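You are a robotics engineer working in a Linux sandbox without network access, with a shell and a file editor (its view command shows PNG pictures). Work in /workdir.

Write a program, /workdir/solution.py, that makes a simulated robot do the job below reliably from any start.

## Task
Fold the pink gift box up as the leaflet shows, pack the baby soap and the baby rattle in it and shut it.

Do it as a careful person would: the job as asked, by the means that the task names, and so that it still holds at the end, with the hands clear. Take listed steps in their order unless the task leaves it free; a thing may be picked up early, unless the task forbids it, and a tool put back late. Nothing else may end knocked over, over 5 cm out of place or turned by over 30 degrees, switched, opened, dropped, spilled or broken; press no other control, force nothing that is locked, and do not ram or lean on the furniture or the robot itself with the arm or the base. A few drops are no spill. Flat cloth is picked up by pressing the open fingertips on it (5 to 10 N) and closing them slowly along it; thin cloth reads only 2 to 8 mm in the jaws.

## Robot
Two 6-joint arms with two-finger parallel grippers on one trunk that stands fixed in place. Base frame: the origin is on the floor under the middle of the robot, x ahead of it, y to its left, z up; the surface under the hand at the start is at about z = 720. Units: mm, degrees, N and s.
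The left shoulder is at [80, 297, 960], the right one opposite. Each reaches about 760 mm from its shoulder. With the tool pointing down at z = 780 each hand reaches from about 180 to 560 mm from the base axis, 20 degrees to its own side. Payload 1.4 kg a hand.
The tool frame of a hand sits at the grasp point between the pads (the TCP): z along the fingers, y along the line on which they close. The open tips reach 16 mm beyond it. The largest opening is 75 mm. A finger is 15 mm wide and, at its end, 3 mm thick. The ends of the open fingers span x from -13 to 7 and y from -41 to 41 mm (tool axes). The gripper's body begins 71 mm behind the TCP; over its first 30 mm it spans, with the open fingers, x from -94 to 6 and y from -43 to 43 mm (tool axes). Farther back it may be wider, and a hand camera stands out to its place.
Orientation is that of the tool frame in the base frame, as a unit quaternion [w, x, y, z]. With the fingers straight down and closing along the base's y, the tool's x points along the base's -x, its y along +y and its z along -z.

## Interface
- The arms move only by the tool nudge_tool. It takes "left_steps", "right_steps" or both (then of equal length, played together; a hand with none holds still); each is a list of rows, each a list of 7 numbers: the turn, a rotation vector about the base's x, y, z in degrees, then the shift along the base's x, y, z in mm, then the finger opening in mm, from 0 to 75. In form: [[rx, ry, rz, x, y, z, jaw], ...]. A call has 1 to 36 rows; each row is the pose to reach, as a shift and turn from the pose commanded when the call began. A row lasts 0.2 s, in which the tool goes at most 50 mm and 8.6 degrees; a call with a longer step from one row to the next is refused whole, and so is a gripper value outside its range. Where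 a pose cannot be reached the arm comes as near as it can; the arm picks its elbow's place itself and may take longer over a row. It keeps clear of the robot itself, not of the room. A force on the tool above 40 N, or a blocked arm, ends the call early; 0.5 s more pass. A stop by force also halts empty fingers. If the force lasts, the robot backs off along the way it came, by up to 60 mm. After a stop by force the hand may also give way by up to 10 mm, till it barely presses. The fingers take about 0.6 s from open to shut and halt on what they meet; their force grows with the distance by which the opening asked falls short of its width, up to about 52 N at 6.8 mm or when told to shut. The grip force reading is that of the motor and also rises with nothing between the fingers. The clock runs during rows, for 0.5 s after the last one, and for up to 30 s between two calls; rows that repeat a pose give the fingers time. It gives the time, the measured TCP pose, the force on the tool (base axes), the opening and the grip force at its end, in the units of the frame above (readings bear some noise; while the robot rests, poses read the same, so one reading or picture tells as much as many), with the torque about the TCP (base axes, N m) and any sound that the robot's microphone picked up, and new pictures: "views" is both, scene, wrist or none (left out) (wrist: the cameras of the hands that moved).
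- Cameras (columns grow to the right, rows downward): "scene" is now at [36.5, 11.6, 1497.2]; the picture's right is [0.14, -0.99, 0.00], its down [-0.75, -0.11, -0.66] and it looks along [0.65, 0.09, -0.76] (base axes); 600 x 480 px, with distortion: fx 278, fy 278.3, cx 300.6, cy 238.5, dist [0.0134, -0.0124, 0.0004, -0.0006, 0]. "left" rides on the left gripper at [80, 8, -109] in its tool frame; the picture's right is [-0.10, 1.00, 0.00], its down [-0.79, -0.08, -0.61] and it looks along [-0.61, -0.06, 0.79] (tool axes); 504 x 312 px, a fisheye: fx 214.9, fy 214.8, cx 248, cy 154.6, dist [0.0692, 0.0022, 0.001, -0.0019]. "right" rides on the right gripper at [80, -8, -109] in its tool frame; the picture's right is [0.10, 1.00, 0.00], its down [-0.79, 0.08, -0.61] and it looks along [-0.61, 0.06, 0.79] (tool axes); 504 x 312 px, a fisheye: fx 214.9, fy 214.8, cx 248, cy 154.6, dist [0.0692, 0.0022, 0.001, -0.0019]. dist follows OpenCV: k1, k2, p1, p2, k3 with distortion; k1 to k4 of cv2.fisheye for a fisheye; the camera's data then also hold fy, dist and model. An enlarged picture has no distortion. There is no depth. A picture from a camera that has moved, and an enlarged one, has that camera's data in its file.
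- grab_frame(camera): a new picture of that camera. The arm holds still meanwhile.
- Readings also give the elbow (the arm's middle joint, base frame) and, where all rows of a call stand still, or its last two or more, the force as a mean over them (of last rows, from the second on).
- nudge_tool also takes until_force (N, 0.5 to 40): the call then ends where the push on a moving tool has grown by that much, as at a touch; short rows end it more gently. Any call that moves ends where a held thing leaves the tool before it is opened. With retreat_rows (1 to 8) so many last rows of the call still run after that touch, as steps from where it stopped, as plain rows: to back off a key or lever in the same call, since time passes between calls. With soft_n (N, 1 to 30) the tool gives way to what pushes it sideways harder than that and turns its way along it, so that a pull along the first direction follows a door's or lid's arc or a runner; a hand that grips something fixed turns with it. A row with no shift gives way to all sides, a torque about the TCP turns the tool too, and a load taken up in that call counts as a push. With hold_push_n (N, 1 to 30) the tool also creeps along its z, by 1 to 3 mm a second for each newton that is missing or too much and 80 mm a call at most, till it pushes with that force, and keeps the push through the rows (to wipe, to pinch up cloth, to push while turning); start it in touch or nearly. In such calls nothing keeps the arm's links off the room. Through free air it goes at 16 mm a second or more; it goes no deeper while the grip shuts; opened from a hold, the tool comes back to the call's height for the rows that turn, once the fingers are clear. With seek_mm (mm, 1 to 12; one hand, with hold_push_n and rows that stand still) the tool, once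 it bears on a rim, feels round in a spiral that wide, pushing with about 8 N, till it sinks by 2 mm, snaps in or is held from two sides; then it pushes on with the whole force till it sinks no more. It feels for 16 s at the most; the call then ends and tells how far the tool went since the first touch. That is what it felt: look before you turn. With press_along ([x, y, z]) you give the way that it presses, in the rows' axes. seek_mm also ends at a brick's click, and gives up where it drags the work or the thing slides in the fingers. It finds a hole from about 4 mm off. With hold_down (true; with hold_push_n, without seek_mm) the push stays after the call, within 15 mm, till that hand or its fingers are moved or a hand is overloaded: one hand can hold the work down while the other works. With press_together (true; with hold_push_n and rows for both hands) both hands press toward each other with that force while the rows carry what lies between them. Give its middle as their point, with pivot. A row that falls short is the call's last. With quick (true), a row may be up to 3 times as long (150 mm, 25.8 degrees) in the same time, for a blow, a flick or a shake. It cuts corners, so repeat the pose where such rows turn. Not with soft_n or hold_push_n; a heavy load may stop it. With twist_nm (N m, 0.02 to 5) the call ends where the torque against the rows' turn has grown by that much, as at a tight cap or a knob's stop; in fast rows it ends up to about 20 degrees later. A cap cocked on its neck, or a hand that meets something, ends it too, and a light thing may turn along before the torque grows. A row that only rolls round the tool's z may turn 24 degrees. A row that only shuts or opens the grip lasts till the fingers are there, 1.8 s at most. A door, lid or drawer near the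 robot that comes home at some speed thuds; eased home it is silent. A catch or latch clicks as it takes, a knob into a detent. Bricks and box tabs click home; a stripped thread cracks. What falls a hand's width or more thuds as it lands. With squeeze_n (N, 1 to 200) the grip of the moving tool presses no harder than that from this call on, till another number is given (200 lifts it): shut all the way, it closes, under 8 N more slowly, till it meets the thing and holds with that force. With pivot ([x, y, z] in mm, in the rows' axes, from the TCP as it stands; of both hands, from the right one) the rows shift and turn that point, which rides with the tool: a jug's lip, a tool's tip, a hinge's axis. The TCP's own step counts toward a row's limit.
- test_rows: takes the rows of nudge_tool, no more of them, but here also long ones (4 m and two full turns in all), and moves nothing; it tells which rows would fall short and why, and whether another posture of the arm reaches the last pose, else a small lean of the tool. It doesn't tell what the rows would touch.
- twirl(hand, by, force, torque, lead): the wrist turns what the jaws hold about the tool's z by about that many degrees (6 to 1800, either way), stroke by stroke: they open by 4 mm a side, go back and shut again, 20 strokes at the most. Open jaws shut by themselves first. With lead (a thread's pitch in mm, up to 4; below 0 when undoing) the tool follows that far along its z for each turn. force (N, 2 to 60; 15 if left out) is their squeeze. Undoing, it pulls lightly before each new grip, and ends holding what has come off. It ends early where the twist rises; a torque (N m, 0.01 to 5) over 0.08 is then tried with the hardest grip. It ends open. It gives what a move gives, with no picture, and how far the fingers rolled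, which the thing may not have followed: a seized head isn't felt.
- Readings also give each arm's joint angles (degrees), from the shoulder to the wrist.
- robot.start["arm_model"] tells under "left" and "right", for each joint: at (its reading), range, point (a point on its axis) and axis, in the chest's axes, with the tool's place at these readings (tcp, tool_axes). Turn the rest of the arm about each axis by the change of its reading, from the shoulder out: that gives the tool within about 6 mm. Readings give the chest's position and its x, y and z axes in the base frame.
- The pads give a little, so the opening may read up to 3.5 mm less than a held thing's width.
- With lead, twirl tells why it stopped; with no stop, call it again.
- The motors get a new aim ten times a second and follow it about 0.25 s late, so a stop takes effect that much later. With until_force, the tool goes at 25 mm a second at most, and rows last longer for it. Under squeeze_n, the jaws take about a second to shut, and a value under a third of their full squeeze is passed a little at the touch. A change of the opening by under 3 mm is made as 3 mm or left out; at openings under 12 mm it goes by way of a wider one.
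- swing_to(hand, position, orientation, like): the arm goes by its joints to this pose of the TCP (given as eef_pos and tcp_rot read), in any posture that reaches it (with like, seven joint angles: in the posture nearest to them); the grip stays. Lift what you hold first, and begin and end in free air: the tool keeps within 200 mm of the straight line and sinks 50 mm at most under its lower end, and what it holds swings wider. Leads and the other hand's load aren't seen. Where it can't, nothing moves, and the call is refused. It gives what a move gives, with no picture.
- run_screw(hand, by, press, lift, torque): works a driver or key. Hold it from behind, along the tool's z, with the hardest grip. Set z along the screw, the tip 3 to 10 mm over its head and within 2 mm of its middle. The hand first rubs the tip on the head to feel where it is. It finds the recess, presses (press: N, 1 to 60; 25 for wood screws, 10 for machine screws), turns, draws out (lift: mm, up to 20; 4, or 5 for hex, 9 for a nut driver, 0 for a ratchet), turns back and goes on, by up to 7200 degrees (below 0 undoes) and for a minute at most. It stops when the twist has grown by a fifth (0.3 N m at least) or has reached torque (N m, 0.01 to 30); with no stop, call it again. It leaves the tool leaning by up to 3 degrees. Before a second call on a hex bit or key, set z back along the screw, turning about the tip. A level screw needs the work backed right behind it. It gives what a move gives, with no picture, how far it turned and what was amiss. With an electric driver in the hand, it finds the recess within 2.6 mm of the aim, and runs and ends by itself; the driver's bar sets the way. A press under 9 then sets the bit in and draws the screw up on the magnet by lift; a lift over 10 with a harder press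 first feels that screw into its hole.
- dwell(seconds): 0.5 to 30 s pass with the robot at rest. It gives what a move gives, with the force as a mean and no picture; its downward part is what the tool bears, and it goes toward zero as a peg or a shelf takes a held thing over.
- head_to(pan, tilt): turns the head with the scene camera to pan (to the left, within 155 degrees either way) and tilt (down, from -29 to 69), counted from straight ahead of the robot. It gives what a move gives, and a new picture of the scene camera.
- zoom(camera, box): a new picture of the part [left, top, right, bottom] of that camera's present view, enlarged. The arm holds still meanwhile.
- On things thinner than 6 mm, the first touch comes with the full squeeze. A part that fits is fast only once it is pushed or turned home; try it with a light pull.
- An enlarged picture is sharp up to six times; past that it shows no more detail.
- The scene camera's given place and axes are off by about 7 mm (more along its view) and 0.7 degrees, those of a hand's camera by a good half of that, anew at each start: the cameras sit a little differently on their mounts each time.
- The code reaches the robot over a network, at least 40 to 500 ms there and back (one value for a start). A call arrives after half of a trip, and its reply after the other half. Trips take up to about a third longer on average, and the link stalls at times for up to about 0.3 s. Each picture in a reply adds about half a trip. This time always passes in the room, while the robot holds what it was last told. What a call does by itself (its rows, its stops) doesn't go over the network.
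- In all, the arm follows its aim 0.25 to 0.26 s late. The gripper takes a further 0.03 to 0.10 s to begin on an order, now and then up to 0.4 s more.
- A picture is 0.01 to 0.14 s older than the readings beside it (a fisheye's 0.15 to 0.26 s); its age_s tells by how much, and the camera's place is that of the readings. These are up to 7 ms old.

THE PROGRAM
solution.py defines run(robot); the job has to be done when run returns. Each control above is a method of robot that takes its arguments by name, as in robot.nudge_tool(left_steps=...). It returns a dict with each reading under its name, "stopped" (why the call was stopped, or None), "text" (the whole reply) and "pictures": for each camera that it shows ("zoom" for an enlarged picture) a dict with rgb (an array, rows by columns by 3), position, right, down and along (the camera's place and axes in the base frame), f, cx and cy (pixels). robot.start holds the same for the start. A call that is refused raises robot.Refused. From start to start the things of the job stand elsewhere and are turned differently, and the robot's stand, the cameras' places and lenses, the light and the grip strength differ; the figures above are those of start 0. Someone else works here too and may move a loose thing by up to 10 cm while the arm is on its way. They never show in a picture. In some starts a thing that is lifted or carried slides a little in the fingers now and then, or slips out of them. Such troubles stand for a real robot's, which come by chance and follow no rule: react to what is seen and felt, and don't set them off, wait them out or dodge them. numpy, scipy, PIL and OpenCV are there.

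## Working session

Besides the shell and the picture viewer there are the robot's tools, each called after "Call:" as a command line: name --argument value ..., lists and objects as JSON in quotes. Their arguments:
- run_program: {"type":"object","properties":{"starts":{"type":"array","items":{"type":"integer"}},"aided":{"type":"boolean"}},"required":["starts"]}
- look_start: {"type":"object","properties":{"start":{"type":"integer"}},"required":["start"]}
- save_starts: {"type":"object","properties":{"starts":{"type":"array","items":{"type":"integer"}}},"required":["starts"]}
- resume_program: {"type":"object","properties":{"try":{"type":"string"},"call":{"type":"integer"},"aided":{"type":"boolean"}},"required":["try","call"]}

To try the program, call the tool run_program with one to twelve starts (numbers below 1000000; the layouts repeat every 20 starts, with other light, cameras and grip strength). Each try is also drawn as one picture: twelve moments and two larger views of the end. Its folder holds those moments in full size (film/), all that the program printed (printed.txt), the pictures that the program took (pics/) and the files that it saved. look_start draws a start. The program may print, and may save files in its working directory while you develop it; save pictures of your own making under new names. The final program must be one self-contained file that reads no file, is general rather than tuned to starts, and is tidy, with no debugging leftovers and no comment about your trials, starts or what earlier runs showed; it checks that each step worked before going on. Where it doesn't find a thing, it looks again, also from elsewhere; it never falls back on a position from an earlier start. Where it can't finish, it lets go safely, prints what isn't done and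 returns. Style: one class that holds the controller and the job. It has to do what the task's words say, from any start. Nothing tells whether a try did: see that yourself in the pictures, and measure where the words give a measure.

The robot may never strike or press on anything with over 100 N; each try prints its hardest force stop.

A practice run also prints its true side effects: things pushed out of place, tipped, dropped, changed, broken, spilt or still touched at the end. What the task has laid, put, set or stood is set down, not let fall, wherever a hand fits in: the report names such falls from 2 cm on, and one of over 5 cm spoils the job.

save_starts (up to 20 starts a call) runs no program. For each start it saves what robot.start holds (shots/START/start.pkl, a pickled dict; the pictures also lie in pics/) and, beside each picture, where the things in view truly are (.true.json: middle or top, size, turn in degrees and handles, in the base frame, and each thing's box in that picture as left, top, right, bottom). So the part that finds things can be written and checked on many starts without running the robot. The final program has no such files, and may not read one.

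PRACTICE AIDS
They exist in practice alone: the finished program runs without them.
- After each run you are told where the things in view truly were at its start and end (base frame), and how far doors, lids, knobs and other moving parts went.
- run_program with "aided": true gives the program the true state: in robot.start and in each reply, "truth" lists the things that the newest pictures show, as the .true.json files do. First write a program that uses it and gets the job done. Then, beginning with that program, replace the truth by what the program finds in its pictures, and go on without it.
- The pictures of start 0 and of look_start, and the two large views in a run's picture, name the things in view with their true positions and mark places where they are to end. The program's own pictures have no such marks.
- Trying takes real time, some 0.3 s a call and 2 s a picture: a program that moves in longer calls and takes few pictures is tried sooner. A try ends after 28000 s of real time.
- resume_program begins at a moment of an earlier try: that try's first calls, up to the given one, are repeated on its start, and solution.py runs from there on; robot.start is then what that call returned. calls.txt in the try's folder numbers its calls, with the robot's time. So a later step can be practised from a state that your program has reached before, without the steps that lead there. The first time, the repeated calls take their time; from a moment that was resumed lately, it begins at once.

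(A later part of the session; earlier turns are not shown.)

Call:
run_program --starts '[200,202,205,206,208,210,212,219,216,213,211,215]' --aided true

```text
start 200: the program ran to its end; ended at 1511 s after 783 calls; force stops 0; side effects: none; picture: runs/064_start200/film.png
truly, at the start (base frame, mm): pink gift box middle [429.0, 115.0, 721.0], turned 178.0 degrees; baby soap middle [547.0, 313.0, 729.0], turned 113.0 degrees; pink gift box inside top [429.0, 113.0, 723.0], turned 178.0 degrees; baby rattle middle [533.0, -309.0, 729.0], turned 130.0 degrees; pink gift box right front ear middle [319.0, 211.0, 721.0], turned to -0.0 degrees (shut 90.0, open 0.0); pink gift box inner wall middle [434.0, 268.0, 721.0], turned to -0.0 degrees (shut 90.0, open 0.0); cabinet top panel middle [334.0, -765.0, 740.0], turned -94.0 degrees; pink gift box wall top middle [433.0, 238.0, 721.0], turned to -0.0 degrees (shut 90.0, open 0.0); pink gift box lid flap middle [420.0, -149.0, 721.0], turned to 0.0 degrees (shut 90.0, open 0.0); pink gift box front wall middle [432.0, 208.0, 721.0], turned to -0.0 degrees (shut 90.0, open 0.0); screwdriver middle [680.0, -419.0, 731.0], turned 84.0 degrees
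truly, at the end (base frame, mm): pink gift box middle [376.0, 40.0, 721.0], turned -180.0 degrees; pink gift box wall top middle [375.0, 104.0, 774.0], turned to 91.4 degrees (shut 90.0, open 0.0); pink gift box right front ear middle [319.0, 103.0, 747.0], turned to 89.6 degrees (shut 90.0, open 0.0); pink gift box front wall middle [375.0, 107.0, 748.0], turned to 89.5 degrees (shut 90.0, open 0.0); pink gift box inner wall middle [375.0, 100.0, 748.0], turned to 87.9 degrees (shut 90.0, open 0.0); pink gift box lid flap middle [376.0, 96.0, 750.0], turned to 86.5 degrees (shut 90.0, open 0.0); cabinet top panel middle [334.0, -765.0, 740.0], turned -94.0 degrees; screwdriver middle [680.0, -419.0, 731.0], turned 84.0 degrees; pink gift box right side middle [290.0, 40.0, 748.0], turned to 91.4 degrees (shut 90.0, open 0.0); pink gift box right lid wing middle [294.0, 36.0, 754.0], turned to 90.1 degrees (shut 90.0, open 0.0); pink gift box lid middle [376.0, 33.0, 773.0], turned to 93.3 degrees (shut 90.0, open 0.0); pink gift box right back ear middle [320.0, -23.0, 747.0], turned to 89.5 degrees (shut 90.0, open 0.0); pink gift box back wall middle [376.0, -27.0, 748.0], turned to 87.7 degrees (shut 90.0, open 0.0)
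truly, parts that move: pink gift box right front ear turns from 90 (shut) to 0 (open) degrees: -0 at the start, -75.1 to 172 on the way, 89.6 at the end; pink gift box inner wall turns from 90 (shut) to 0 (open) degrees: -0 at the start, -0 to 103.1 on the way, 87.9 at the end; pink gift box wall top turns from 90 (shut) to 0 (open) degrees: -0 at the start, -0 to 98.1 on the way, 91.4 at the end; pink gift box lid flap turns from 90 (shut) to 0 (open) degrees: 0 at the start, 0 to 113.3 on the way, 86.5 at the end; pink gift box front wall turns from 90 (shut) to 0 (open) degrees: -0 at the start, -0.1 to 90.6 on the way, 89.5 at the end; pink gift box right side turns from 90 (shut) to 0 (open) degrees: -0 at the start, -0 to 160 on the way, 91.4 at the end; pink gift box left front ear turns from 90 (shut) to 0 (open) degrees: -0 at the start, -63.6 to 164 on the way, 89.6 at the end; pink gift box right back ear turns from 90 (shut) to 0 (open) degrees: 0 at the start, -75.1 to 171.9 on the way, 89.5 at the end
NOTE 278 505.4 stopped in row 17 (left hand): the arm was blocked (hand on something outside); the comman ['stopped in row 17 (left hand): the arm was blocked (hand on something outside); the commanded pose is now the measured one']
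NOTE 292 529.6 stopped in row 20 (left hand): the arm was blocked (hand on something outside); the comman ['stopped in row 20 (left hand): the arm was blocked (hand on something outside); the commanded pose is now the measured one']
NOTE 490 901.1 stopped in row 2 (left hand): the held thing left the tool; the commanded pose is now the  ['stopped in row 2 (left hand): the held thing left the tool; the commanded pose is now the measured one']
NOTE 508 952.5  ['heard: click, click']
The box is folded, packed and shut.

start 202: the program ran to its end; ended at 191 s after 112 calls; force stops 0; side effects: none; picture: runs/064_start202/film.png
truly, at the start (base frame, mm): pink gift box middle [329.0, 20.0, 721.0], turned 140.0 degrees; baby soap middle [467.0, 253.0, 729.0], turned -118.0 degrees; pink gift box inside top [328.0, 19.0, 723.0], turned 140.0 degrees; baby rattle middle [515.0, -290.0, 729.0], turned -117.0 degrees; pink gift box left back ear middle [356.0, -123.0, 721.0], turned to 0.0 degrees (shut 90.0, open 0.0); pink gift box back wall middle [269.0, -51.0, 721.0], turned to -0.0 degrees (shut 90.0, open 0.0); pink gift box left lid wing middle [289.0, -186.0, 721.0], turned to 0.0 degrees (shut 90.0, open 0.0); pink gift box lid middle [213.0, -119.0, 721.0], turned to -0.0 degrees (shut 90.0, open 0.0); pink gift box left side middle [416.0, -52.0, 721.0], turned to -0.0 degrees (shut 90.0, open 0.0); pink gift box lid flap middle [159.0, -183.0, 721.0], turned to 0.0 degrees (shut 90.0, open 0.0); pink gift box right back ear middle [183.0, 22.0, 721.0], turned to 0.0 degrees (shut 90.0, open 0.0); pink gift box right lid wing middle [133.0, -56.0, 721.0], turned to 0.0 degrees (shut 90.0, open 0.0); pink gift box right side middle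 [242.0, 93.0, 721.0], turned to -0.0 degrees (shut 90.0, open 0.0); pink gift box left front ear middle [475.0, 19.0, 721.0], turned to -0.0 degrees (shut 90.0, open 0.0); pink gift box front wall middle [389.0, 92.0, 721.0], turned to -0.0 degrees (shut 90.0, open 0.0); pink gift box right front ear middle [301.0, 164.0, 721.0], turned to -0.0 degrees (shut 90.0, open 0.0)
truly, at the end (base frame, mm): pink gift box middle [392.0, 38.0, 722.0], turned 141.0 degrees; baby soap middle [402.0, 389.0, 729.0], turned -90.0 degrees; pink gift box inside top [391.0, 37.0, 723.0], turned 141.0 degrees; baby rattle middle [407.0, -395.0, 729.0], turned -89.0 degrees; pink gift box right front ear middle [363.0, 181.0, 722.0], turned to 0.0 degrees (shut 90.0, open 0.0); pink gift box left lid wing middle [355.0, -169.0, 722.0], turned to 0.0 degrees (shut 90.0, open 0.0); pink gift box lid flap middle [226.0, -167.0, 722.0], turned to 0.0 degrees (shut 90.0, open 0.0); screwdriver middle [630.0, -469.0, 731.0], turned 84.0 degrees; pink gift box right side middle [304.0, 110.0, 722.0], turned to 0.1 degrees (shut 90.0, open 0.0); pink gift box lid middle [278.0, -103.0, 722.0], turned to -0.0 degrees (shut 90.0, open 0.0); pink gift box inner wall middle [488.0, 157.0, 722.0], turned to 0.0 degrees (shut 90.0, open 0.0); pink gift box wall top middle [470.0, 134.0, 722.0], turned to 0.0 degrees (shut 90.0, open 0.0); pink gift box left back ear middle [422.0, -105.0, 722.0], turned to 0.1 degrees (shut 90.0, open 0.0); pink gift box front wall middle [451.0, 111.0, 722.0], turned to 0.1 degrees (shut 90.0, open 0.0); screwdriver middle [668.0, 451.0, 733.0], turned 42.0 degrees; cabinet top panel middle [284.0, -815.0, 740.0], turned -94.0 degrees
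truly, parts that move: pink gift box left back ear turns from 90 (shut) to 0 (open) degrees: 0 at the start, 0 to 0.1 on the way, 0.1 at the end; pink gift box back wall turns from 90 (shut) to 0 (open) degrees: -0 at the start, -0 to 0.1 on the way, 0 at the end; pink gift box left lid wing turns from 90 (shut) to 0 (open) degrees: 0 at the start, 0 to 0 on the way, 0 at the end; pink gift box lid turns from 90 (shut) to 0 (open) degrees: -0 at the start, -0 to -0 on the way, -0 at the end; pink gift box left side turns from 90 (shut) to 0 (open) degrees: -0 at the start, -0 to 0.1 on the way, 0.1 at the end; pink gift box lid flap turns from 90 (shut) to 0 (open) degrees: 0 at the start, 0 to 0 on the way, 0 at the end; pink gift box right back ear turns from 90 (shut) to 0 (open) degrees: 0 at the start, 0 to 0.1 on the way, 0.1 at the end; pink gift box right lid wing turns from 90 (shut) to 0 (open) degrees: 0 at the start, 0 to 0 on the way, 0 at the end
FAIL 112 TypeError("can't multiply sequence by non-int of type 'numpy.bool'") ['job:1806', 'run:1711', 'lay_out_blank:1573', 'centre_box:1551', 'drag_blank:974', 'drag_grips:965']

start 205: the program ran to its end; ended at 1380 s after 781 calls; force stops 0; side effects: none; picture: runs/064_start205/film.png
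truly, at the start (base frame, mm): pink gift box middle [320.0, 15.0, 721.0], turned 177.0 degrees; baby soap middle [537.0, 290.0, 729.0], turned -20.0 degrees; pink gift box inside top [320.0, 13.0, 723.0], turned 177.0 degrees; baby rattle middle [499.0, -276.0, 729.0], turned -74.0 degrees; pink gift box back wall middle [316.0, -78.0, 721.0], turned to -0.0 degrees (shut 90.0, open 0.0); pink gift box lid middle [312.0, -166.0, 721.0], turned to -0.0 degrees (shut 90.0, open 0.0); pink gift box left back ear middle [429.0, -83.0, 721.0], turned to 0.0 degrees (shut 90.0, open 0.0); pink gift box right back ear middle [203.0, -72.0, 721.0], turned to 0.0 degrees (shut 90.0, open 0.0); pink gift box left lid wing middle [413.0, -174.0, 721.0], turned to 0.0 degrees (shut 90.0, open 0.0); pink gift box right lid wing middle [210.0, -165.0, 721.0], turned to 0.0 degrees (shut 90.0, open 0.0); pink gift box left side middle [433.0, 9.0, 721.0], turned to -0.0 degrees (shut 90.0, open 0.0); pink gift box lid flap middle [308.0, -250.0, 721.0], turned to 0.0 degrees (shut 90.0, open 0.0); pink gift box right side middle [207.0, 20.0, 721.0], turned to -0.0 degrees (shut 90.0, open 0.0); pink gift box front wall middle [324.0, 108.0, 721.0], turned to -0.0 degrees (shut 90.0, open 0.0); pink gift box left front ear middle [437.0, 102.0, 721.0], turned to -0.0 degrees (shut 90.0, open 0.0); pink gift box wall top middle [326.0, 138.0, 721.0], turned to -0.0 degrees (shut 90.0, open 0.0)
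truly, at the end (base frame, mm): pink gift box middle [376.0, 35.0, 721.0], turned 178.0 degrees; screwdriver middle [630.0, -419.0, 731.0], turned 84.0 degrees; pink gift box wall top middle [378.0, 99.0, 775.0], turned to 86.2 degrees (shut 90.0, open 0.0); pink gift box front wall middle [378.0, 102.0, 748.0], turned to 89.5 degrees (shut 90.0, open 0.0); pink gift box inner wall middle [378.0, 95.0, 749.0], turned to 93.0 degrees (shut 90.0, open 0.0); pink gift box lid flap middle [378.0, 91.0, 749.0], turned to 86.0 degrees (shut 90.0, open 0.0); cabinet top panel middle [284.0, -765.0, 740.0], turned -94.0 degrees; screwdriver middle [668.0, 501.0, 733.0], turned 42.0 degrees; pink gift box right side middle [290.0, 38.0, 748.0], turned to 91.0 degrees (shut 90.0, open 0.0); pink gift box right lid wing middle [294.0, 34.0, 753.0], turned to 90.1 degrees (shut 90.0, open 0.0); pink gift box lid middle [376.0, 28.0, 773.0], turned to 93.8 degrees (shut 90.0, open 0.0); pink gift box right back ear middle [317.0, -26.0, 747.0], turned to 89.5 degrees (shut 90.0, open 0.0); pink gift box back wall middle [374.0, -32.0, 748.0], turned to 87.7 degrees (shut 90.0, open 0.0)
truly, parts that move: pink gift box back wall turns from 90 (shut) to 0 (open) degrees: -0 at the start, -1.1 to 90.5 on the way, 87.7 at the end; pink gift box lid turns from 90 (shut) to 0 (open) degrees: -0 at the start, -0.1 to 93.8 on the way, 93.8 at the end; pink gift box left back ear turns from 90 (shut) to 0 (open) degrees: 0 at the start, -67.8 to 161.4 on the way, 89.5 at the end; pink gift box right back ear turns from 90 (shut) to 0 (open) degrees: 0 at the start, -73.2 to 172 on the way, 89.5 at the end; pink gift box left lid wing turns from 90 (shut) to 0 (open) degrees: 0 at the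 start, 0 to 163 on the way, 95.2 at the end; pink gift box right lid wing turns from 90 (shut) to 0 (open) degrees: 0 at the start, 0 to 154.6 on the way, 90.1 at the end; pink gift box left side turns from 90 (shut) to 0 (open) degrees: -0 at the start, -0 to 157.7 on the way, 89.5 at the end; pink gift box lid flap turns from 90 (shut) to 0 (open) degrees: 0 at the start, 0 to 112.2 on the way, 86 at the end
NOTE 285 475.8 stopped in row 17 (left hand): the arm was blocked (hand on something outside); the comman ['stopped in row 17 (left hand): the arm was blocked (hand on something outside); the commanded pose is now the measured one']
NOTE 299 497.9 stopped in row 20 (left hand): the arm was blocked (hand on something outside); the comman ['stopped in row 20 (left hand): the arm was blocked (hand on something outside); the commanded pose is now the measured one']
NOTE 497 836.5 stopped in row 2 (left hand): the held thing left the tool; the commanded pose is now the  ['stopped in row 2 (left hand): the held thing left the tool; the commanded pose is now the measured one']
NOTE 515 885.9  ['heard: click, click']
NOTE 577 1008.2 stopped in row 10 (right hand): the arm was blocked (hand on something outside); the comma ['stopped in row 10 (right hand): the arm was blocked (hand on something outside); the commanded pose is now the measured one']
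The box is folded, packed and shut.

start 206: the program ran to its end; ended at 175 s after 112 calls; force stops 0; side effects: none; picture: runs/064_start206/film.png
truly, at the start (base frame, mm): pink gift box middle [310.0, -97.0, 721.0], turned 147.0 degrees; baby soap middle [534.0, 178.0, 729.0], turned -88.0 degrees; pink gift box inside top [309.0, -99.0, 723.0], turned 147.0 degrees; baby rattle middle [501.0, -343.0, 729.0], turned 97.0 degrees; pink gift box left back ear middle [354.0, -236.0, 721.0], turned to 0.0 degrees (shut 90.0, open 0.0); pink gift box left lid wing middle [294.0, -307.0, 721.0], turned to 0.0 degrees (shut 90.0, open 0.0); pink gift box back wall middle [259.0, -175.0, 721.0], turned to -0.0 degrees (shut 90.0, open 0.0); right pink door pivot pin middle [458.0, 649.0, 866.0], slid to -0.0 (shut 0.0, open 8.0); pink gift box lid middle [211.0, -249.0, 721.0], turned to -0.0 degrees (shut 90.0, open 0.0); pink gift box left side middle [405.0, -159.0, 721.0], turned to -0.0 degrees (shut 90.0, open 0.0); pink gift box lid flap middle [165.0, -319.0, 721.0], turned to 0.0 degrees (shut 90.0, open 0.0); pink gift box right back ear middle [164.0, -113.0, 721.0], turned to 0.0 degrees (shut 90.0, open 0.0); pink gift box right lid wing middle [124.0, -196.0, 721.0], turned to 0.0 degrees (shut 90.0, open 0.0); pink gift box left front ear middle [455.0, -81.0, 721.0], turned to -0.0 degrees (shut 90.0, open 0.0); pink gift box front wall middle [361.0, -19.0, 721.0], turned to -0.0 degrees (shut 90.0, open 0.0); pink gift box right side middle [215.0, -36.0, 721.0], turned to -0.0 degrees (shut 90.0, open 0.0)
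truly, at the end (base frame, mm): pink gift box middle [389.0, 49.0, 722.0], turned 149.0 degrees; baby soap middle [397.0, 395.0, 729.0], turned -89.0 degrees; pink gift box inside top [388.0, 48.0, 723.0], turned 149.0 degrees; baby rattle middle [501.0, -343.0, 729.0], turned 97.0 degrees; pink gift box right front ear middle [341.0, 187.0, 722.0], turned to 0.0 degrees (shut 90.0, open 0.0); pink gift box lid flap middle [251.0, -177.0, 722.0], turned to 0.0 degrees (shut 90.0, open 0.0); pink gift box left lid wing middle [380.0, -161.0, 722.0], turned to 0.0 degrees (shut 90.0, open 0.0); screwdriver middle [630.0, -519.0, 731.0], turned 84.0 degrees; pink gift box inner wall middle [469.0, 179.0, 722.0], turned to -0.0 degrees (shut 90.0, open 0.0); pink gift box lid middle [295.0, -105.0, 722.0], turned to -0.0 degrees (shut 90.0, open 0.0); pink gift box right side middle [293.0, 108.0, 722.0], turned to 0.1 degrees (shut 90.0, open 0.0); pink gift box wall top middle [453.0, 154.0, 722.0], turned to -0.0 degrees (shut 90.0, open 0.0); pink gift box front wall middle [438.0, 129.0, 722.0], turned to 0.0 degrees (shut 90.0, open 0.0); screwdriver middle [668.0, 401.0, 733.0], turned 42.0 degrees; pink gift box left back ear middle [437.0, -89.0, 722.0], turned to 0.1 degrees (shut 90.0, open 0.0); pink gift box right lid wing middle [206.0, -55.0, 722.0], turned to 0.0 degrees (shut 90.0, open 0.0)
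truly, parts that move: pink gift box left back ear turns from 90 (shut) to 0 (open) degrees: 0 at the start, 0 to 0.1 on the way, 0.1 at the end; pink gift box left lid wing turns from 90 (shut) to 0 (open) degrees: 0 at the start, 0 to 0 on the way, 0 at the end; pink gift box back wall turns from 90 (shut) to 0 (open) degrees: -0 at the start, -0 to 0.1 on the way, -0 at the end; right pink door pivot pin slides from 0 (shut) to 8 (open) mm: -0 at the start, -0 to -0 on the way, -0 at the end; pink gift box lid turns from 90 (shut) to 0 (open) degrees: -0 at the start, -0.1 to -0 on the way, -0 at the end; pink gift box left side turns from 90 (shut) to 0 (open) degrees: -0 at the start, -0 to 0.1 on the way, 0.1 at the end; pink gift box lid flap turns from 90 (shut) to 0 (open) degrees: 0 at the start, 0 to 0 on the way, 0 at the end; pink gift box right back ear turns from 90 (shut) to 0 (open) degrees: 0 at the start, 0 to 0.1 on the way, 0.1 at the end
NOTE 81 124.0 stopped in row 4 (right hand): the arm was blocked (hand on something outside); the comman ['stopped in row 4 (right hand): the arm was blocked (hand on something outside); the commanded pose is now the measured one']
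FAIL 112 TypeError("can't multiply sequence by non-int of type 'numpy.bool'") ['job:1806', 'run:1711', 'lay_out_blank:1573', 'centre_box:1551', 'drag_blank:974', 'drag_grips:965']

start 208: the program ran to its end; ended at 184 s after 129 calls; force stops 0; side effects: none; picture: runs/064_start208/film.png
truly, at the start (base frame, mm): pink gift box middle [301.0, 37.0, 721.0], turned 159.0 degrees; baby soap middle [496.0, 259.0, 729.0], turned 179.0 degrees; pink gift box inside top [300.0, 36.0, 723.0], turned 159.0 degrees; baby rattle middle [519.0, -275.0, 729.0], turned 177.0 degrees; screwdriver middle [580.0, -419.0, 731.0], turned 84.0 degrees; cabinet top panel middle [234.0, -765.0, 740.0], turned -94.0 degrees; right pink door pivot pin middle [408.0, 749.0, 866.0], slid to -0.0 (shut 0.0, open 8.0); pink gift box lid flap middle [207.0, -210.0, 721.0], turned to 0.0 degrees (shut 90.0, open 0.0); pink gift box left lid wing middle [330.0, -171.0, 721.0], turned to 0.0 degrees (shut 90.0, open 0.0); pink gift box inner wall middle [355.0, 180.0, 721.0], turned to 0.0 degrees (shut 90.0, open 0.0); pink gift box right front ear middle [228.0, 164.0, 721.0], turned to -0.0 degrees (shut 90.0, open 0.0); pink gift box wall top middle [345.0, 152.0, 721.0], turned to -0.0 degrees (shut 90.0, open 0.0); screwdriver middle [618.0, 501.0, 733.0], turned 42.0 degrees; pink gift box front wall middle [334.0, 124.0, 721.0], turned to -0.0 degrees (shut 90.0, open 0.0); pink gift box lid middle [236.0, -132.0, 721.0], turned to -0.0 degrees (shut 90.0, open 0.0)
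truly, at the end (base frame, mm): pink gift box middle [391.0, 39.0, 722.0], turned 160.0 degrees; baby soap middle [399.0, 391.0, 729.0], turned 90.0 degrees; pink gift box inside top [391.0, 37.0, 723.0], turned 160.0 degrees; baby rattle middle [395.0, -393.0, 729.0], turned 90.0 degrees; pink gift box lid flap middle [300.0, -210.0, 722.0], turned to 0.0 degrees (shut 90.0, open 0.0); screwdriver middle [580.0, -419.0, 731.0], turned 84.0 degrees; pink gift box right front ear middle [317.0, 165.0, 722.0], turned to 0.0 degrees (shut 90.0, open 0.0); pink gift box inner wall middle [444.0, 182.0, 722.0], turned to -0.0 degrees (shut 90.0, open 0.0); pink gift box left lid wing middle [423.0, -169.0, 722.0], turned to 0.0 degrees (shut 90.0, open 0.0); pink gift box lid middle [329.0, -131.0, 722.0], turned to -0.0 degrees (shut 90.0, open 0.0); pink gift box wall top middle [434.0, 154.0, 722.0], turned to 0.0 degrees (shut 90.0, open 0.0); screwdriver middle [618.0, 501.0, 733.0], turned 42.0 degrees; pink gift box front wall middle [423.0, 126.0, 722.0], turned to 0.1 degrees (shut 90.0, open 0.0); pink gift box right lid wing middle [232.0, -99.0, 722.0], turned to 0.0 degrees (shut 90.0, open 0.0); cabinet top panel middle [234.0, -765.0, 740.0], turned -94.0 degrees; pink gift box right side middle [285.0, 78.0, 722.0], turned to 0.1 degrees (shut 90.0, open 0.0)
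truly, parts that move: right pink door pivot pin slides from 0 (shut) to 8 (open) mm: -0 at the start, -0 to -0 on the way, -0 at the end; pink gift box lid flap turns from 90 (shut) to 0 (open) degrees: 0 at the start, 0 to 0 on the way, 0 at the end; pink gift box left lid wing turns from 90 (shut) to 0 (open) degrees: 0 at the start, 0 to 0 on the way, 0 at the end; pink gift box inner wall turns from 90 (shut) to 0 (open) degrees: 0 at the start, 0 to 0 on the way, -0 at the end; pink gift box right front ear turns from 90 (shut) to 0 (open) degrees: -0 at the start, -0 to -0 on the way, 0 at the end; pink gift box wall top turns from 90 (shut) to 0 (open) degrees: -0 at the start, -0 to -0 on the way, 0 at the end; pink gift box front wall turns from 90 (shut) to 0 (open) degrees: -0 at the start, -0 to 0.1 on the way, 0.1 at the end; pink gift box lid turns from 90 (shut) to 0 (open) degrees: -0 at the start, -0 to -0 on the way, -0 at the end
Trouble in the step "make room": the fingers have not got down beside the baby rattle
   at call 77
FAIL 129 TypeError("can't multiply sequence by non-int of type 'numpy.bool'") ['job:1806', 'run:1711', 'lay_out_blank:1573', 'centre_box:1551', 'drag_blank:974', 'drag_grips:965']

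start 210: the program ran to its end; ended at 153 s after 112 calls; force stops 0; side effects: none; picture: runs/064_start210/film.png
truly, at the start (base frame, mm): pink gift box middle [317.0, -33.0, 721.0], turned 154.0 degrees; baby soap middle [483.0, 182.0, 729.0], turned -50.0 degrees; pink gift box inside top [316.0, -34.0, 723.0], turned 154.0 degrees; baby rattle middle [501.0, -366.0, 729.0], turned 30.0 degrees; screwdriver middle [580.0, -519.0, 731.0], turned 84.0 degrees; pink gift box lid flap middle [201.0, -271.0, 721.0], turned to 0.0 degrees (shut 90.0, open 0.0); cabinet top panel middle [234.0, -865.0, 740.0], turned -94.0 degrees; pink gift box left lid wing middle [328.0, -243.0, 721.0], turned to 0.0 degrees (shut 90.0, open 0.0); screwdriver middle [618.0, 401.0, 733.0], turned 42.0 degrees; loose right pink cabinet door middle [592.0, 677.0, 855.0], turned 132.0 degrees; pink gift box lid middle [238.0, -196.0, 721.0], turned to -0.0 degrees (shut 90.0, open 0.0); pink gift box right front ear middle [255.0, 100.0, 721.0], turned to -0.0 degrees (shut 90.0, open 0.0); pink gift box inner wall middle [383.0, 105.0, 721.0], turned to 0.0 degrees (shut 90.0, open 0.0); pink gift box wall top middle [370.0, 78.0, 721.0], turned to -0.0 degrees (shut 90.0, open 0.0)
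truly, at the end (base frame, mm): pink gift box middle [385.0, 47.0, 722.0], turned 155.0 degrees; baby soap middle [398.0, 391.0, 729.0], turned -90.0 degrees; pink gift box inside top [384.0, 45.0, 723.0], turned 155.0 degrees; baby rattle middle [395.0, -391.0, 729.0], turned 90.0 degrees; pink gift box lid flap middle [274.0, -194.0, 722.0], turned to 0.0 degrees (shut 90.0, open 0.0); pink gift box right front ear middle [320.0, 178.0, 722.0], turned to 0.0 degrees (shut 90.0, open 0.0); screwdriver middle [580.0, -519.0, 731.0], turned 84.0 degrees; pink gift box left lid wing middle [400.0, -163.0, 722.0], turned to 0.0 degrees (shut 90.0, open 0.0); pink gift box inner wall middle [448.0, 185.0, 722.0], turned to -0.0 degrees (shut 90.0, open 0.0); screwdriver middle [618.0, 401.0, 733.0], turned 42.0 degrees; pink gift box wall top middle [436.0, 159.0, 722.0], turned to -0.0 degrees (shut 90.0, open 0.0); pink gift box lid middle [309.0, -118.0, 722.0], turned to -0.0 degrees (shut 90.0, open 0.0); pink gift box front wall middle [423.0, 131.0, 722.0], turned to 0.0 degrees (shut 90.0, open 0.0); loose right pink cabinet door middle [592.0, 677.0, 855.0], turned 132.0 degrees; pink gift box right side middle [282.0, 94.0, 722.0], turned to 0.1 degrees (shut 90.0, open 0.0); pink gift box right lid wing middle [215.0, -79.0, 722.0], turned to 0.0 degrees (shut 90.0, open 0.0)
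truly, parts that move: pink gift box lid flap turns from 90 (shut) to 0 (open) degrees: 0 at the start, 0 to 0 on the way, 0 at the end; pink gift box left lid wing turns from 90 (shut) to 0 (open) degrees: 0 at the start, 0 to 0 on the way, 0 at the end; pink gift box lid turns from 90 (shut) to 0 (open) degrees: -0 at the start, -0 to -0 on the way, -0 at the end; pink gift box right front ear turns from 90 (shut) to 0 (open) degrees: -0 at the start, -0 to -0 on the way, 0 at the end; pink gift box inner wall turns from 90 (shut) to 0 (open) degrees: 0 at the start, 0 to 0 on the way, -0 at the end; pink gift box wall top turns from 90 (shut) to 0 (open) degrees: -0 at the start, -0 to -0 on the way, -0 at the end; pink gift box front wall turns from 90 (shut) to 0 (open) degrees: -0 at the start, -0 to 0.1 on the way, 0 at the end; pink gift box left back ear turns from 90 (shut) to 0 (open) degrees: 0 at the start, 0 to 0.1 on the way, 0.1 at the end
FAIL 112 TypeError("can't multiply sequence by non-int of type 'numpy.bool'") ['job:1806', 'run:1711', 'lay_out_blank:1573', 'centre_box:1551', 'drag_blank:974', 'drag_grips:965']

start 212: the program ran to its end; ended at 157 s after 113 calls; force stops 0; side effects: none; picture: runs/064_start212/film.png
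truly, at the start (base frame, mm): pink gift box middle [295.0, 79.0, 721.0], turned 164.0 degrees; baby soap middle [489.0, 280.0, 729.0], turned -173.0 degrees; pink gift box inside top [295.0, 78.0, 723.0], turned 164.0 degrees; baby rattle middle [484.0, -260.0, 729.0], turned 157.0 degrees; pink gift box left lid wing middle [342.0, -126.0, 721.0], turned to 0.0 degrees (shut 90.0, open 0.0); pink gift box left back ear middle [378.0, -41.0, 721.0], turned to 0.0 degrees (shut 90.0, open 0.0); pink gift box lid middle [245.0, -95.0, 721.0], turned to -0.0 degrees (shut 90.0, open 0.0); pink gift box back wall middle [269.0, -10.0, 721.0], turned to -0.0 degrees (shut 90.0, open 0.0); pink gift box lid flap middle [222.0, -175.0, 721.0], turned to 0.0 degrees (shut 90.0, open 0.0); pink gift box left side middle [404.0, 48.0, 721.0], turned to -0.0 degrees (shut 90.0, open 0.0); pink gift box right lid wing middle [146.0, -69.0, 721.0], turned to 0.0 degrees (shut 90.0, open 0.0); pink gift box right back ear middle [161.0, 22.0, 721.0], turned to 0.0 degrees (shut 90.0, open 0.0); pink gift box right side middle [187.0, 111.0, 721.0], turned to -0.0 degrees (shut 90.0, open 0.0); pink gift box left front ear middle [430.0, 137.0, 721.0], turned to -0.0 degrees (shut 90.0, open 0.0); pink gift box front wall middle [321.0, 169.0, 721.0], turned to -0.0 degrees (shut 90.0, open 0.0); pink gift box wall top middle [330.0, 198.0, 721.0], turned to -0.0 degrees (shut 90.0, open 0.0)
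truly, at the end (base frame, mm): pink gift box middle [354.0, 55.0, 722.0], turned 160.0 degrees; baby soap middle [400.0, 392.0, 729.0], turned 89.0 degrees; pink gift box inside top [354.0, 54.0, 723.0], turned 160.0 degrees; baby rattle middle [397.0, -392.0, 729.0], turned 90.0 degrees; pink gift box lid flap middle [265.0, -194.0, 722.0], turned to 0.0 degrees (shut 90.0, open 0.0); pink gift box right front ear middle [279.0, 181.0, 722.0], turned to 0.0 degrees (shut 90.0, open 0.0); screwdriver middle [580.0, -419.0, 731.0], turned 84.0 degrees; pink gift box inner wall middle [406.0, 199.0, 722.0], turned to 0.0 degrees (shut 90.0, open 0.0); pink gift box wall top middle [396.0, 171.0, 722.0], turned to -0.0 degrees (shut 90.0, open 0.0); pink gift box left lid wing middle [388.0, -152.0, 722.0], turned to 0.0 degrees (shut 90.0, open 0.0); pink gift box front wall middle [386.0, 143.0, 722.0], turned to -0.0 degrees (shut 90.0, open 0.0); pink gift box lid middle [293.0, -115.0, 722.0], turned to -0.0 degrees (shut 90.0, open 0.0); screwdriver middle [618.0, 501.0, 733.0], turned 42.0 degrees; pink gift box right side middle [248.0, 94.0, 722.0], turned to 0.1 degrees (shut 90.0, open 0.0); cabinet top panel middle [234.0, -765.0, 740.0], turned -94.0 degrees; pink gift box right lid wing middle [196.0, -84.0, 722.0], turned to 0.0 degrees (shut 90.0, open 0.0)
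truly, parts that move: pink gift box left lid wing turns from 90 (shut) to 0 (open) degrees: 0 at the start, 0 to 0 on the way, 0 at the end; pink gift box left back ear turns from 90 (shut) to 0 (open) degrees: 0 at the start, 0 to 0.1 on the way, 0.1 at the end; pink gift box lid turns from 90 (shut) to 0 (open) degrees: -0 at the start, -0 to -0 on the way, -0 at the end; pink gift box back wall turns from 90 (shut) to 0 (open) degrees: -0 at the start, -0 to -0 on the way, 0 at the end; pink gift box lid flap turns from 90 (shut) to 0 (open) degrees: 0 at the start, 0 to 0 on the way, 0 at the end; pink gift box left side turns from 90 (shut) to 0 (open) degrees: -0 at the start, -0 to 0.1 on the way, 0.1 at the end; pink gift box right lid wing turns from 90 (shut) to 0 (open) degrees: 0 at the start, 0 to 0 on the way, 0 at the end; pink gift box right back ear turns from 90 (shut) to 0 (open) degrees: 0 at the start, 0 to 0.1 on the way, 0.1 at the end
FAIL 113 TypeError("can't multiply sequence by non-int of type 'numpy.bool'") ['job:1806', 'run:1711', 'lay_out_blank:1573', 'centre_box:1551', 'drag_blank:974', 'drag_grips:965']

start 219: the program ran to its end; ended at 165 s after 88 calls; force stops 0; side effects: none; picture: runs/064_start219/film.png
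truly, at the start (base frame, mm): pink gift box middle [283.0, -50.0, 721.0], turned -154.0 degrees; baby soap middle [483.0, 104.0, 729.0], turned -37.0 degrees; pink gift box inside top [284.0, -52.0, 723.0], turned -154.0 degrees; baby rattle middle [494.0, -437.0, 729.0], turned 141.0 degrees; right pink door pivot pin middle [408.0, 600.0, 866.0], slid to -0.0 (shut 0.0, open 8.0); screwdriver middle [580.0, -568.0, 731.0], turned 84.0 degrees; screwdriver middle [618.0, 351.0, 733.0], turned 42.0 degrees; loose right pink cabinet door middle [592.0, 627.0, 855.0], turned 132.0 degrees; cabinet top panel middle [234.0, -915.0, 740.0], turned -94.0 degrees; pink gift box right lid wing middle [274.0, -261.0, 721.0], turned to 0.0 degrees (shut 90.0, open 0.0); pink gift box lid flap middle [401.0, -287.0, 721.0], turned to 0.0 degrees (shut 90.0, open 0.0); pink gift box left front ear middle [344.0, 83.0, 721.0], turned to -0.0 degrees (shut 90.0, open 0.0); pink gift box inner wall middle [216.0, 86.0, 721.0], turned to -0.0 degrees (shut 90.0, open 0.0); pink gift box wall top middle [229.0, 60.0, 721.0], turned to -0.0 degrees (shut 90.0, open 0.0); pink gift box front wall middle [242.0, 33.0, 721.0], turned to -0.0 degrees (shut 90.0, open 0.0); pink gift box lid middle [364.0, -213.0, 721.0], turned to -0.0 degrees (shut 90.0, open 0.0)
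truly, at the end (base frame, mm): pink gift box middle [364.0, 20.0, 722.0], turned -154.0 degrees; baby soap middle [404.0, 393.0, 729.0], turned 90.0 degrees; pink gift box inside top [365.0, 18.0, 723.0], turned -154.0 degrees; baby rattle middle [494.0, -437.0, 729.0], turned 141.0 degrees; right pink door pivot pin middle [408.0, 600.0, 866.0], slid to -0.0 (shut 0.0, open 8.0); pink gift box right lid wing middle [353.0, -190.0, 722.0], turned to 0.0 degrees (shut 90.0, open 0.0); pink gift box inner wall middle [297.0, 157.0, 722.0], turned to -0.0 degrees (shut 90.0, open 0.0); pink gift box lid flap middle [480.0, -218.0, 721.0], turned to 0.0 degrees (shut 90.0, open 0.0); screwdriver middle [580.0, -568.0, 731.0], turned 84.0 degrees; pink gift box wall top middle [310.0, 131.0, 722.0], turned to -0.0 degrees (shut 90.0, open 0.0); loose right pink cabinet door middle [592.0, 627.0, 855.0], turned 132.0 degrees; pink gift box left front ear middle [425.0, 152.0, 722.0], turned to 0.0 degrees (shut 90.0, open 0.0); screwdriver middle [618.0, 351.0, 733.0], turned 42.0 degrees; pink gift box right back ear middle [303.0, -113.0, 722.0], turned to 0.1 degrees (shut 90.0, open 0.0); pink gift box lid middle [443.0, -143.0, 722.0], turned to -0.0 degrees (shut 90.0, open 0.0); pink gift box front wall middle [323.0, 104.0, 722.0], turned to 0.1 degrees (shut 90.0, open 0.0)
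truly, parts that move: right pink door pivot pin slides from 0 (shut) to 8 (open) mm: -0 at the start, -0 to -0 on the way, -0 at the end; pink gift box right lid wing turns from 90 (shut) to 0 (open) degrees: 0 at the start, 0 to 0 on the way, 0 at the end; pink gift box lid flap turns from 90 (shut) to 0 (open) degrees: 0 at the start, 0 to 0 on the way, 0 at the end; pink gift box left front ear turns from 90 (shut) to 0 (open) degrees: -0 at the start, -0 to -0 on the way, 0 at the end; pink gift box inner wall turns from 90 (shut) to 0 (open) degrees: -0 at the start, -0 to -0 on the way, -0 at the end; pink gift box wall top turns from 90 (shut) to 0 (open) degrees: -0 at the start, -0 to -0 on the way, -0 at the end; pink gift box front wall turns from 90 (shut) to 0 (open) degrees: -0 at the start, -0 to 0.2 on the way, 0.1 at the end; pink gift box lid turns from 90 (shut) to 0 (open) degrees: -0 at the start, -0 to -0 on the way, -0 at the end
FAIL 88 TypeError("can't multiply sequence by non-int of type 'numpy.bool'") ['job:1806', 'run:1711', 'lay_out_blank:1573', 'centre_box:1551', 'drag_blank:974', 'drag_grips:965']

start 216: the program ran to its end; ended at 115 s after 88 calls; force stops 0; side effects: none; picture: runs/064_start216/film.png
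truly, at the start (base frame, mm): pink gift box middle [306.0, 33.0, 721.0], turned 162.0 degrees; baby soap middle [462.0, 365.0, 729.0], turned -127.0 degrees; pink gift box inside top [305.0, 31.0, 723.0], turned 162.0 degrees; baby rattle middle [489.0, -197.0, 729.0], turned 134.0 degrees; pink gift box inner wall middle [354.0, 177.0, 721.0], turned to -0.0 degrees (shut 90.0, open 0.0); pink gift box wall top middle [345.0, 150.0, 721.0], turned to -0.0 degrees (shut 90.0, open 0.0); pink gift box front wall middle [335.0, 121.0, 721.0], turned to -0.0 degrees (shut 90.0, open 0.0); pink gift box right front ear middle [228.0, 156.0, 721.0], turned to -0.0 degrees (shut 90.0, open 0.0); pink gift box left front ear middle [442.0, 85.0, 721.0], turned to -0.0 degrees (shut 90.0, open 0.0); pink gift box right side middle [198.0, 68.0, 721.0], turned to -0.0 degrees (shut 90.0, open 0.0); pink gift box lid flap middle [222.0, -218.0, 721.0], turned to 0.0 degrees (shut 90.0, open 0.0); pink gift box left side middle [413.0, -3.0, 721.0], turned to -0.0 degrees (shut 90.0, open 0.0); cabinet top panel middle [284.0, -715.0, 740.0], turned -94.0 degrees; pink gift box left lid wing middle [344.0, -174.0, 721.0], turned to 0.0 degrees (shut 90.0, open 0.0); pink gift box back wall middle [276.0, -56.0, 721.0], turned to -0.0 degrees (shut 90.0, open 0.0); pink gift box right back ear middle [169.0, -19.0, 721.0], turned to 0.0 degrees (shut 90.0, open 0.0)
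truly, at the end (base frame, mm): pink gift box middle [393.0, 43.0, 722.0], turned 162.0 degrees; baby soap middle [462.0, 365.0, 729.0], turned -127.0 degrees; pink gift box inside top [392.0, 41.0, 723.0], turned 162.0 degrees; baby rattle middle [402.0, -391.0, 729.0], turned 90.0 degrees; pink gift box lid flap middle [311.0, -209.0, 722.0], turned to 0.0 degrees (shut 90.0, open 0.0); pink gift box right front ear middle [313.0, 166.0, 722.0], turned to 0.1 degrees (shut 90.0, open 0.0); pink gift box inner wall middle [439.0, 188.0, 722.0], turned to -0.0 degrees (shut 90.0, open 0.0); cabinet top panel middle [284.0, -715.0, 740.0], turned -94.0 degrees; pink gift box lid middle [337.0, -130.0, 722.0], turned to -0.0 degrees (shut 90.0, open 0.0); pink gift box left lid wing middle [433.0, -164.0, 722.0], turned to 0.0 degrees (shut 90.0, open 0.0); screwdriver middle [630.0, -369.0, 731.0], turned 84.0 degrees; pink gift box wall top middle [430.0, 160.0, 722.0], turned to -0.0 degrees (shut 90.0, open 0.0); pink gift box front wall middle [421.0, 132.0, 722.0], turned to 0.1 degrees (shut 90.0, open 0.0); pink gift box right lid wing middle [239.0, -101.0, 722.0], turned to 0.0 degrees (shut 90.0, open 0.0); pink gift box right side middle [285.0, 78.0, 722.0], turned to 0.1 degrees (shut 90.0, open 0.0); screwdriver middle [668.0, 551.0, 733.0], turned 42.0 degrees
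truly, parts that move: pink gift box inner wall turns from 90 (shut) to 0 (open) degrees: -0 at the start, -0 to -0 on the way, -0 at the end; pink gift box wall top turns from 90 (shut) to 0 (open) degrees: -0 at the start, -0 to -0 on the way, -0 at the end; pink gift box front wall turns from 90 (shut) to 0 (open) degrees: -0 at the start, -0 to 0.1 on the way, 0.1 at the end; pink gift box right front ear turns from 90 (shut) to 0 (open) degrees: -0 at the start, -0 to 0.1 on the way, 0.1 at the end; pink gift box left front ear turns from 90 (shut) to 0 (open) degrees: -0 at the start, -0 to -0 on the way, 0 at the end; pink gift box right side turns from 90 (shut) to 0 (open) degrees: -0 at the start, -0 to 0.1 on the way, 0.1 at the end; pink gift box lid flap turns from 90 (shut) to 0 (open) degrees: 0 at the start, 0 to 0 on the way, 0 at the end; pink gift box left side turns from 90 (shut) to 0 (open) degrees: -0 at the start, -0 to 0.1 on the way, 0.1 at the end
FAIL 88 TypeError("can't multiply sequence by non-int of type 'numpy.bool'") ['job:1806', 'run:1711', 'lay_out_blank:1573', 'centre_box:1551', 'drag_blank:974', 'drag_grips:965']

start 213: the program ran to its end; ended at 125 s after 88 calls; force stops 0; side effects: none; picture: runs/064_start213/film.png
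truly, at the start (base frame, mm): pink gift box middle [467.0, -39.0, 721.0], turned 151.0 degrees; baby soap middle [633.0, 181.0, 729.0], turned 73.0 degrees; pink gift box inside top [466.0, -40.0, 723.0], turned 151.0 degrees; baby rattle middle [644.0, -381.0, 729.0], turned 114.0 degrees; pink gift box lid flap middle [339.0, -271.0, 721.0], turned to 0.0 degrees (shut 90.0, open 0.0); pink gift box lid middle [380.0, -198.0, 721.0], turned to -0.0 degrees (shut 90.0, open 0.0); pink gift box left lid wing middle [467.0, -249.0, 721.0], turned to 0.0 degrees (shut 90.0, open 0.0); pink gift box right lid wing middle [289.0, -151.0, 721.0], turned to 0.0 degrees (shut 90.0, open 0.0); pink gift box right front ear middle [412.0, 97.0, 721.0], turned to -0.0 degrees (shut 90.0, open 0.0)
truly, at the end (base frame, mm): pink gift box middle [389.0, 32.0, 722.0], turned 151.0 degrees; baby soap middle [406.0, 394.0, 729.0], turned 89.0 degrees; pink gift box inside top [388.0, 31.0, 723.0], turned 151.0 degrees; baby rattle middle [644.0, -381.0, 729.0], turned 114.0 degrees; pink gift box lid flap middle [261.0, -200.0, 722.0], turned to 0.0 degrees (shut 90.0, open 0.0); pink gift box right front ear middle [334.0, 168.0, 722.0], turned to 0.0 degrees (shut 90.0, open 0.0); pink gift box left lid wing middle [389.0, -178.0, 722.0], turned to 0.0 degrees (shut 90.0, open 0.0); pink gift box lid middle [301.0, -127.0, 722.0], turned to -0.0 degrees (shut 90.0, open 0.0); pink gift box inner wall middle [462.0, 166.0, 722.0], turned to 0.0 degrees (shut 90.0, open 0.0); pink gift box wall top middle [448.0, 140.0, 722.0], turned to 0.0 degrees (shut 90.0, open 0.0); pink gift box right side middle [289.0, 87.0, 722.0], turned to 0.0 degrees (shut 90.0, open 0.0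); pink gift box front wall middle [434.0, 114.0, 722.0], turned to 0.1 degrees (shut 90.0, open 0.0); pink gift box right lid wing middle [211.0, -80.0, 722.0], turned to 0.0 degrees (shut 90.0, open 0.0); pink gift box left back ear middle [443.0, -104.0, 722.0], turned to 0.0 degrees (shut 90.0, open 0.0); pink gift box back wall middle [344.0, -50.0, 722.0], turned to 0.0 degrees (shut 90.0, open 0.0)
truly, parts that move: pink gift box lid flap turns from 90 (shut) to 0 (open) degrees: 0 at the start, 0 to 0 on the way, 0 at the end; pink gift box lid turns from 90 (shut) to 0 (open) degrees: -0 at the start, -0 to -0 on the way, -0 at the end; pink gift box left lid wing turns from 90 (shut) to 0 (open) degrees: 0 at the start, 0 to 0 on the way, 0 at the end; pink gift box right lid wing turns from 90 (shut) to 0 (open) degrees: 0 at the start, 0 to 0 on the way, 0 at the end; pink gift box right front ear turns from 90 (shut) to 0 (open) degrees: -0 at the start, -0 to -0 on the way, 0 at the end; pink gift box back wall turns from 90 (shut) to 0 (open) degrees: -0 at the start, -0 to -0 on the way, 0 at the end; pink gift box left back ear turns from 90 (shut) to 0 (open) degrees: 0 at the start, 0 to 0 on the way, 0 at the end; pink gift box right back ear turns from 90 (shut) to 0 (open) degrees: 0 at the start, 0 to 0 on the way, 0 at the end
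FAIL 88 TypeError("can't multiply sequence by non-int of type 'numpy.bool'") ['job:1806', 'run:1711', 'lay_out_blank:1573', 'centre_box:1551', 'drag_blank:974', 'drag_grips:965']

start 211: the program ran to its end; ended at 143 s after 88 calls; force stops 0; side effects: none; picture: runs/064_start211/film.png
truly, at the start (base frame, mm): pink gift box middle [388.0, -67.0, 721.0], turned -165.0 degrees; baby soap middle [601.0, 162.0, 729.0], turned -83.0 degrees; pink gift box inside top [388.0, -69.0, 723.0], turned -165.0 degrees; baby rattle middle [565.0, -427.0, 729.0], turned 126.0 degrees; loose right pink cabinet door middle [692.0, 627.0, 855.0], turned 132.0 degrees; pink gift box right lid wing middle [338.0, -272.0, 721.0], turned to 0.0 degrees (shut 90.0, open 0.0); pink gift box lid flap middle [458.0, -322.0, 721.0], turned to 0.0 degrees (shut 90.0, open 0.0); screwdriver middle [718.0, 351.0, 733.0], turned 42.0 degrees; cabinet top panel middle [334.0, -915.0, 740.0], turned -94.0 degrees; screwdriver middle [680.0, -569.0, 731.0], turned 84.0 degrees; pink gift box lid middle [436.0, -242.0, 721.0], turned to -0.0 degrees (shut 90.0, open 0.0); pink gift box inner wall middle [348.0, 80.0, 721.0], turned to -0.0 degrees (shut 90.0, open 0.0); loose left teal cabinet door middle [744.0, 610.0, 750.0], turned 117.0 degrees
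truly, at the end (base frame, mm): pink gift box middle [388.0, 52.0, 722.0], turned -165.0 degrees; baby soap middle [405.0, 392.0, 729.0], turned -90.0 degrees; pink gift box inside top [389.0, 50.0, 723.0], turned -165.0 degrees; baby rattle middle [565.0, -427.0, 729.0], turned 126.0 degrees; pink gift box inner wall middle [348.0, 199.0, 722.0], turned to -0.0 degrees (shut 90.0, open 0.0); pink gift box wall top middle [355.0, 170.0, 722.0], turned to -0.0 degrees (shut 90.0, open 0.0); pink gift box right lid wing middle [339.0, -153.0, 722.0], turned to 0.0 degrees (shut 90.0, open 0.0); pink gift box lid flap middle [459.0, -203.0, 722.0], turned to 0.0 degrees (shut 90.0, open 0.0); pink gift box front wall middle [363.0, 142.0, 722.0], turned to 0.0 degrees (shut 90.0, open 0.0); pink gift box left front ear middle [473.0, 171.0, 722.0], turned to 0.0 degrees (shut 90.0, open 0.0); pink gift box right front ear middle [255.0, 111.0, 722.0], turned to 0.0 degrees (shut 90.0, open 0.0); pink gift box lid middle [437.0, -123.0, 722.0], turned to -0.0 degrees (shut 90.0, open 0.0); right teal door handle screw middle [601.0, 638.0, 780.0], turned to 0.0 degrees (shut 0.0, open 720.0); pink gift box right back ear middle [304.0, -68.0, 722.0], turned to 0.2 degrees (shut 90.0, open 0.0); left teal door pivot pin middle [654.0, 447.0, 733.0], slid to -0.0 (shut 0.0, open 8.0); screwdriver middle [680.0, -569.0, 731.0], turned 84.0 degrees
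truly, parts that move: pink gift box right lid wing turns from 90 (shut) to 0 (open) degrees: 0 at the start, 0 to 0 on the way, 0 at the end; pink gift box lid flap turns from 90 (shut) to 0 (open) degrees: 0 at the start, 0 to 0 on the way, 0 at the end; pink gift box lid turns from 90 (shut) to 0 (open) degrees: -0 at the start, -0 to -0 on the way, -0 at the end; pink gift box inner wall turns from 90 (shut) to 0 (open) degrees: -0 at the start, -0 to -0 on the way, -0 at the end; pink gift box wall top turns from 90 (shut) to 0 (open) degrees: -0 at the start, -0 to -0 on the way, -0 at the end; pink gift box right back ear turns from 90 (shut) to 0 (open) degrees: 0 at the start, 0 to 0.2 on the way, 0.2 at the end; pink gift box back wall turns from 90 (shut) to 0 (open) degrees: -0 at the start, -0 to -0 on the way, 0 at the end; pink gift box left lid wing turns from 90 (shut) to 0 (open) degrees: 0 at the start, 0 to 0 on the way, 0 at the end
FAIL 88 TypeError("can't multiply sequence by non-int of type 'numpy.bool'") ['job:1806', 'run:1711', 'lay_out_blank:1573', 'centre_box:1551', 'drag_blank:974', 'drag_grips:965']

start 215: the program ran to its end; ended at 167 s after 94 calls; force stops 0; side effects: none; picture: runs/064_start215/film.png
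truly, at the start (base frame, mm): pink gift box middle [365.0, 31.0, 721.0], turned -155.0 degrees; baby soap middle [562.0, 244.0, 729.0], turned -156.0 degrees; pink gift box inside top [365.0, 30.0, 723.0], turned -155.0 degrees; baby rattle middle [603.0, -325.0, 729.0], turned 7.0 degrees; pink gift box right back ear middle [303.0, -101.0, 721.0], turned to 0.0 degrees (shut 90.0, open 0.0); pink gift box right lid wing middle [352.0, -179.0, 721.0], turned to 0.0 degrees (shut 90.0, open 0.0); pink gift box back wall middle [405.0, -53.0, 721.0], turned to -0.0 degrees (shut 90.0, open 0.0); pink gift box right side middle [263.0, -17.0, 721.0], turned to -0.0 degrees (shut 90.0, open 0.0); pink gift box lid middle [443.0, -132.0, 721.0], turned to -0.0 degrees (shut 90.0, open 0.0); right pink door pivot pin middle [508.0, 749.0, 866.0], slid to -0.0 (shut 0.0, open 8.0); pink gift box lid flap middle [479.0, -208.0, 721.0], turned to 0.0 degrees (shut 90.0, open 0.0); pink gift box right front ear middle [223.0, 66.0, 721.0], turned to -0.0 degrees (shut 90.0, open 0.0); pink gift box left lid wing middle [536.0, -91.0, 721.0], turned to 0.0 degrees (shut 90.0, open 0.0); pink gift box left back ear middle [507.0, -4.0, 721.0], turned to 0.0 degrees (shut 90.0, open 0.0); pink gift box front wall middle [325.0, 116.0, 721.0], turned to -0.0 degrees (shut 90.0, open 0.0); pink gift box left side middle [467.0, 80.0, 721.0], turned to -0.0 degrees (shut 90.0, open 0.0)
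truly, at the end (base frame, mm): pink gift box middle [365.0, 31.0, 721.0], turned -155.0 degrees; baby soap middle [406.0, 393.0, 729.0], turned -90.0 degrees; pink gift box inside top [365.0, 30.0, 723.0], turned -155.0 degrees; baby rattle middle [401.0, -393.0, 729.0], turned 90.0 degrees; pink gift box right lid wing middle [352.0, -179.0, 721.0], turned to 0.0 degrees (shut 90.0, open 0.0); pink gift box inner wall middle [299.0, 169.0, 721.0], turned to -0.0 degrees (shut 90.0, open 0.0); pink gift box wall top middle [312.0, 143.0, 721.0], turned to -0.0 degrees (shut 90.0, open 0.0); pink gift box lid flap middle [479.0, -208.0, 721.0], turned to 0.0 degrees (shut 90.0, open 0.0); pink gift box left front ear middle [427.0, 164.0, 721.0], turned to -0.0 degrees (shut 90.0, open 0.0); pink gift box front wall middle [325.0, 116.0, 721.0], turned to -0.0 degrees (shut 90.0, open 0.0); pink gift box right back ear middle [303.0, -101.0, 721.0], turned to 0.0 degrees (shut 90.0, open 0.0); pink gift box lid middle [443.0, -132.0, 721.0], turned to -0.0 degrees (shut 90.0, open 0.0); cabinet top panel middle [334.0, -765.0, 740.0], turned -94.0 degrees; screwdriver middle [680.0, -419.0, 731.0], turned 84.0 degrees; pink gift box right front ear middle [223.0, 66.0, 721.0], turned to -0.0 degrees (shut 90.0, open 0.0); pink gift box left side middle [467.0, 80.0, 721.0], turned to -0.0 degrees (shut 90.0, open 0.0)
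truly, parts that move: pink gift box right back ear turns from 90 (shut) to 0 (open) degrees: 0 at the start, 0 to 0 on the way, 0 at the end; pink gift box right lid wing turns from 90 (shut) to 0 (open) degrees: 0 at the start, 0 to 0 on the way, 0 at the end; pink gift box back wall turns from 90 (shut) to 0 (open) degrees: -0 at the start, -0 to -0 on the way, -0 at the end; pink gift box right side turns from 90 (shut) to 0 (open) degrees: -0 at the start, -0 to -0 on the way, -0 at the end; pink gift box lid turns from 90 (shut) to 0 (open) degrees: -0 at the start, -0 to -0 on the way, -0 at the end; right pink door pivot pin slides from 0 (shut) to 8 (open) mm: -0 at the start, -0 to -0 on the way, -0 at the end; pink gift box lid flap turns from 90 (shut) to 0 (open) degrees: 0 at the start, 0 to 0 on the way, 0 at the end; pink gift box right front ear turns from 90 (shut) to 0 (open) degrees: -0 at the start, -0 to -0 on the way, -0 at the end
FAIL 94 TypeError("can't multiply sequence by non-int of type 'numpy.bool'") ['job:1806', 'run:1711', 'lay_out_blank:1573', 'centre_box:1551', 'drag_blank:974', 'drag_grips:965']
```

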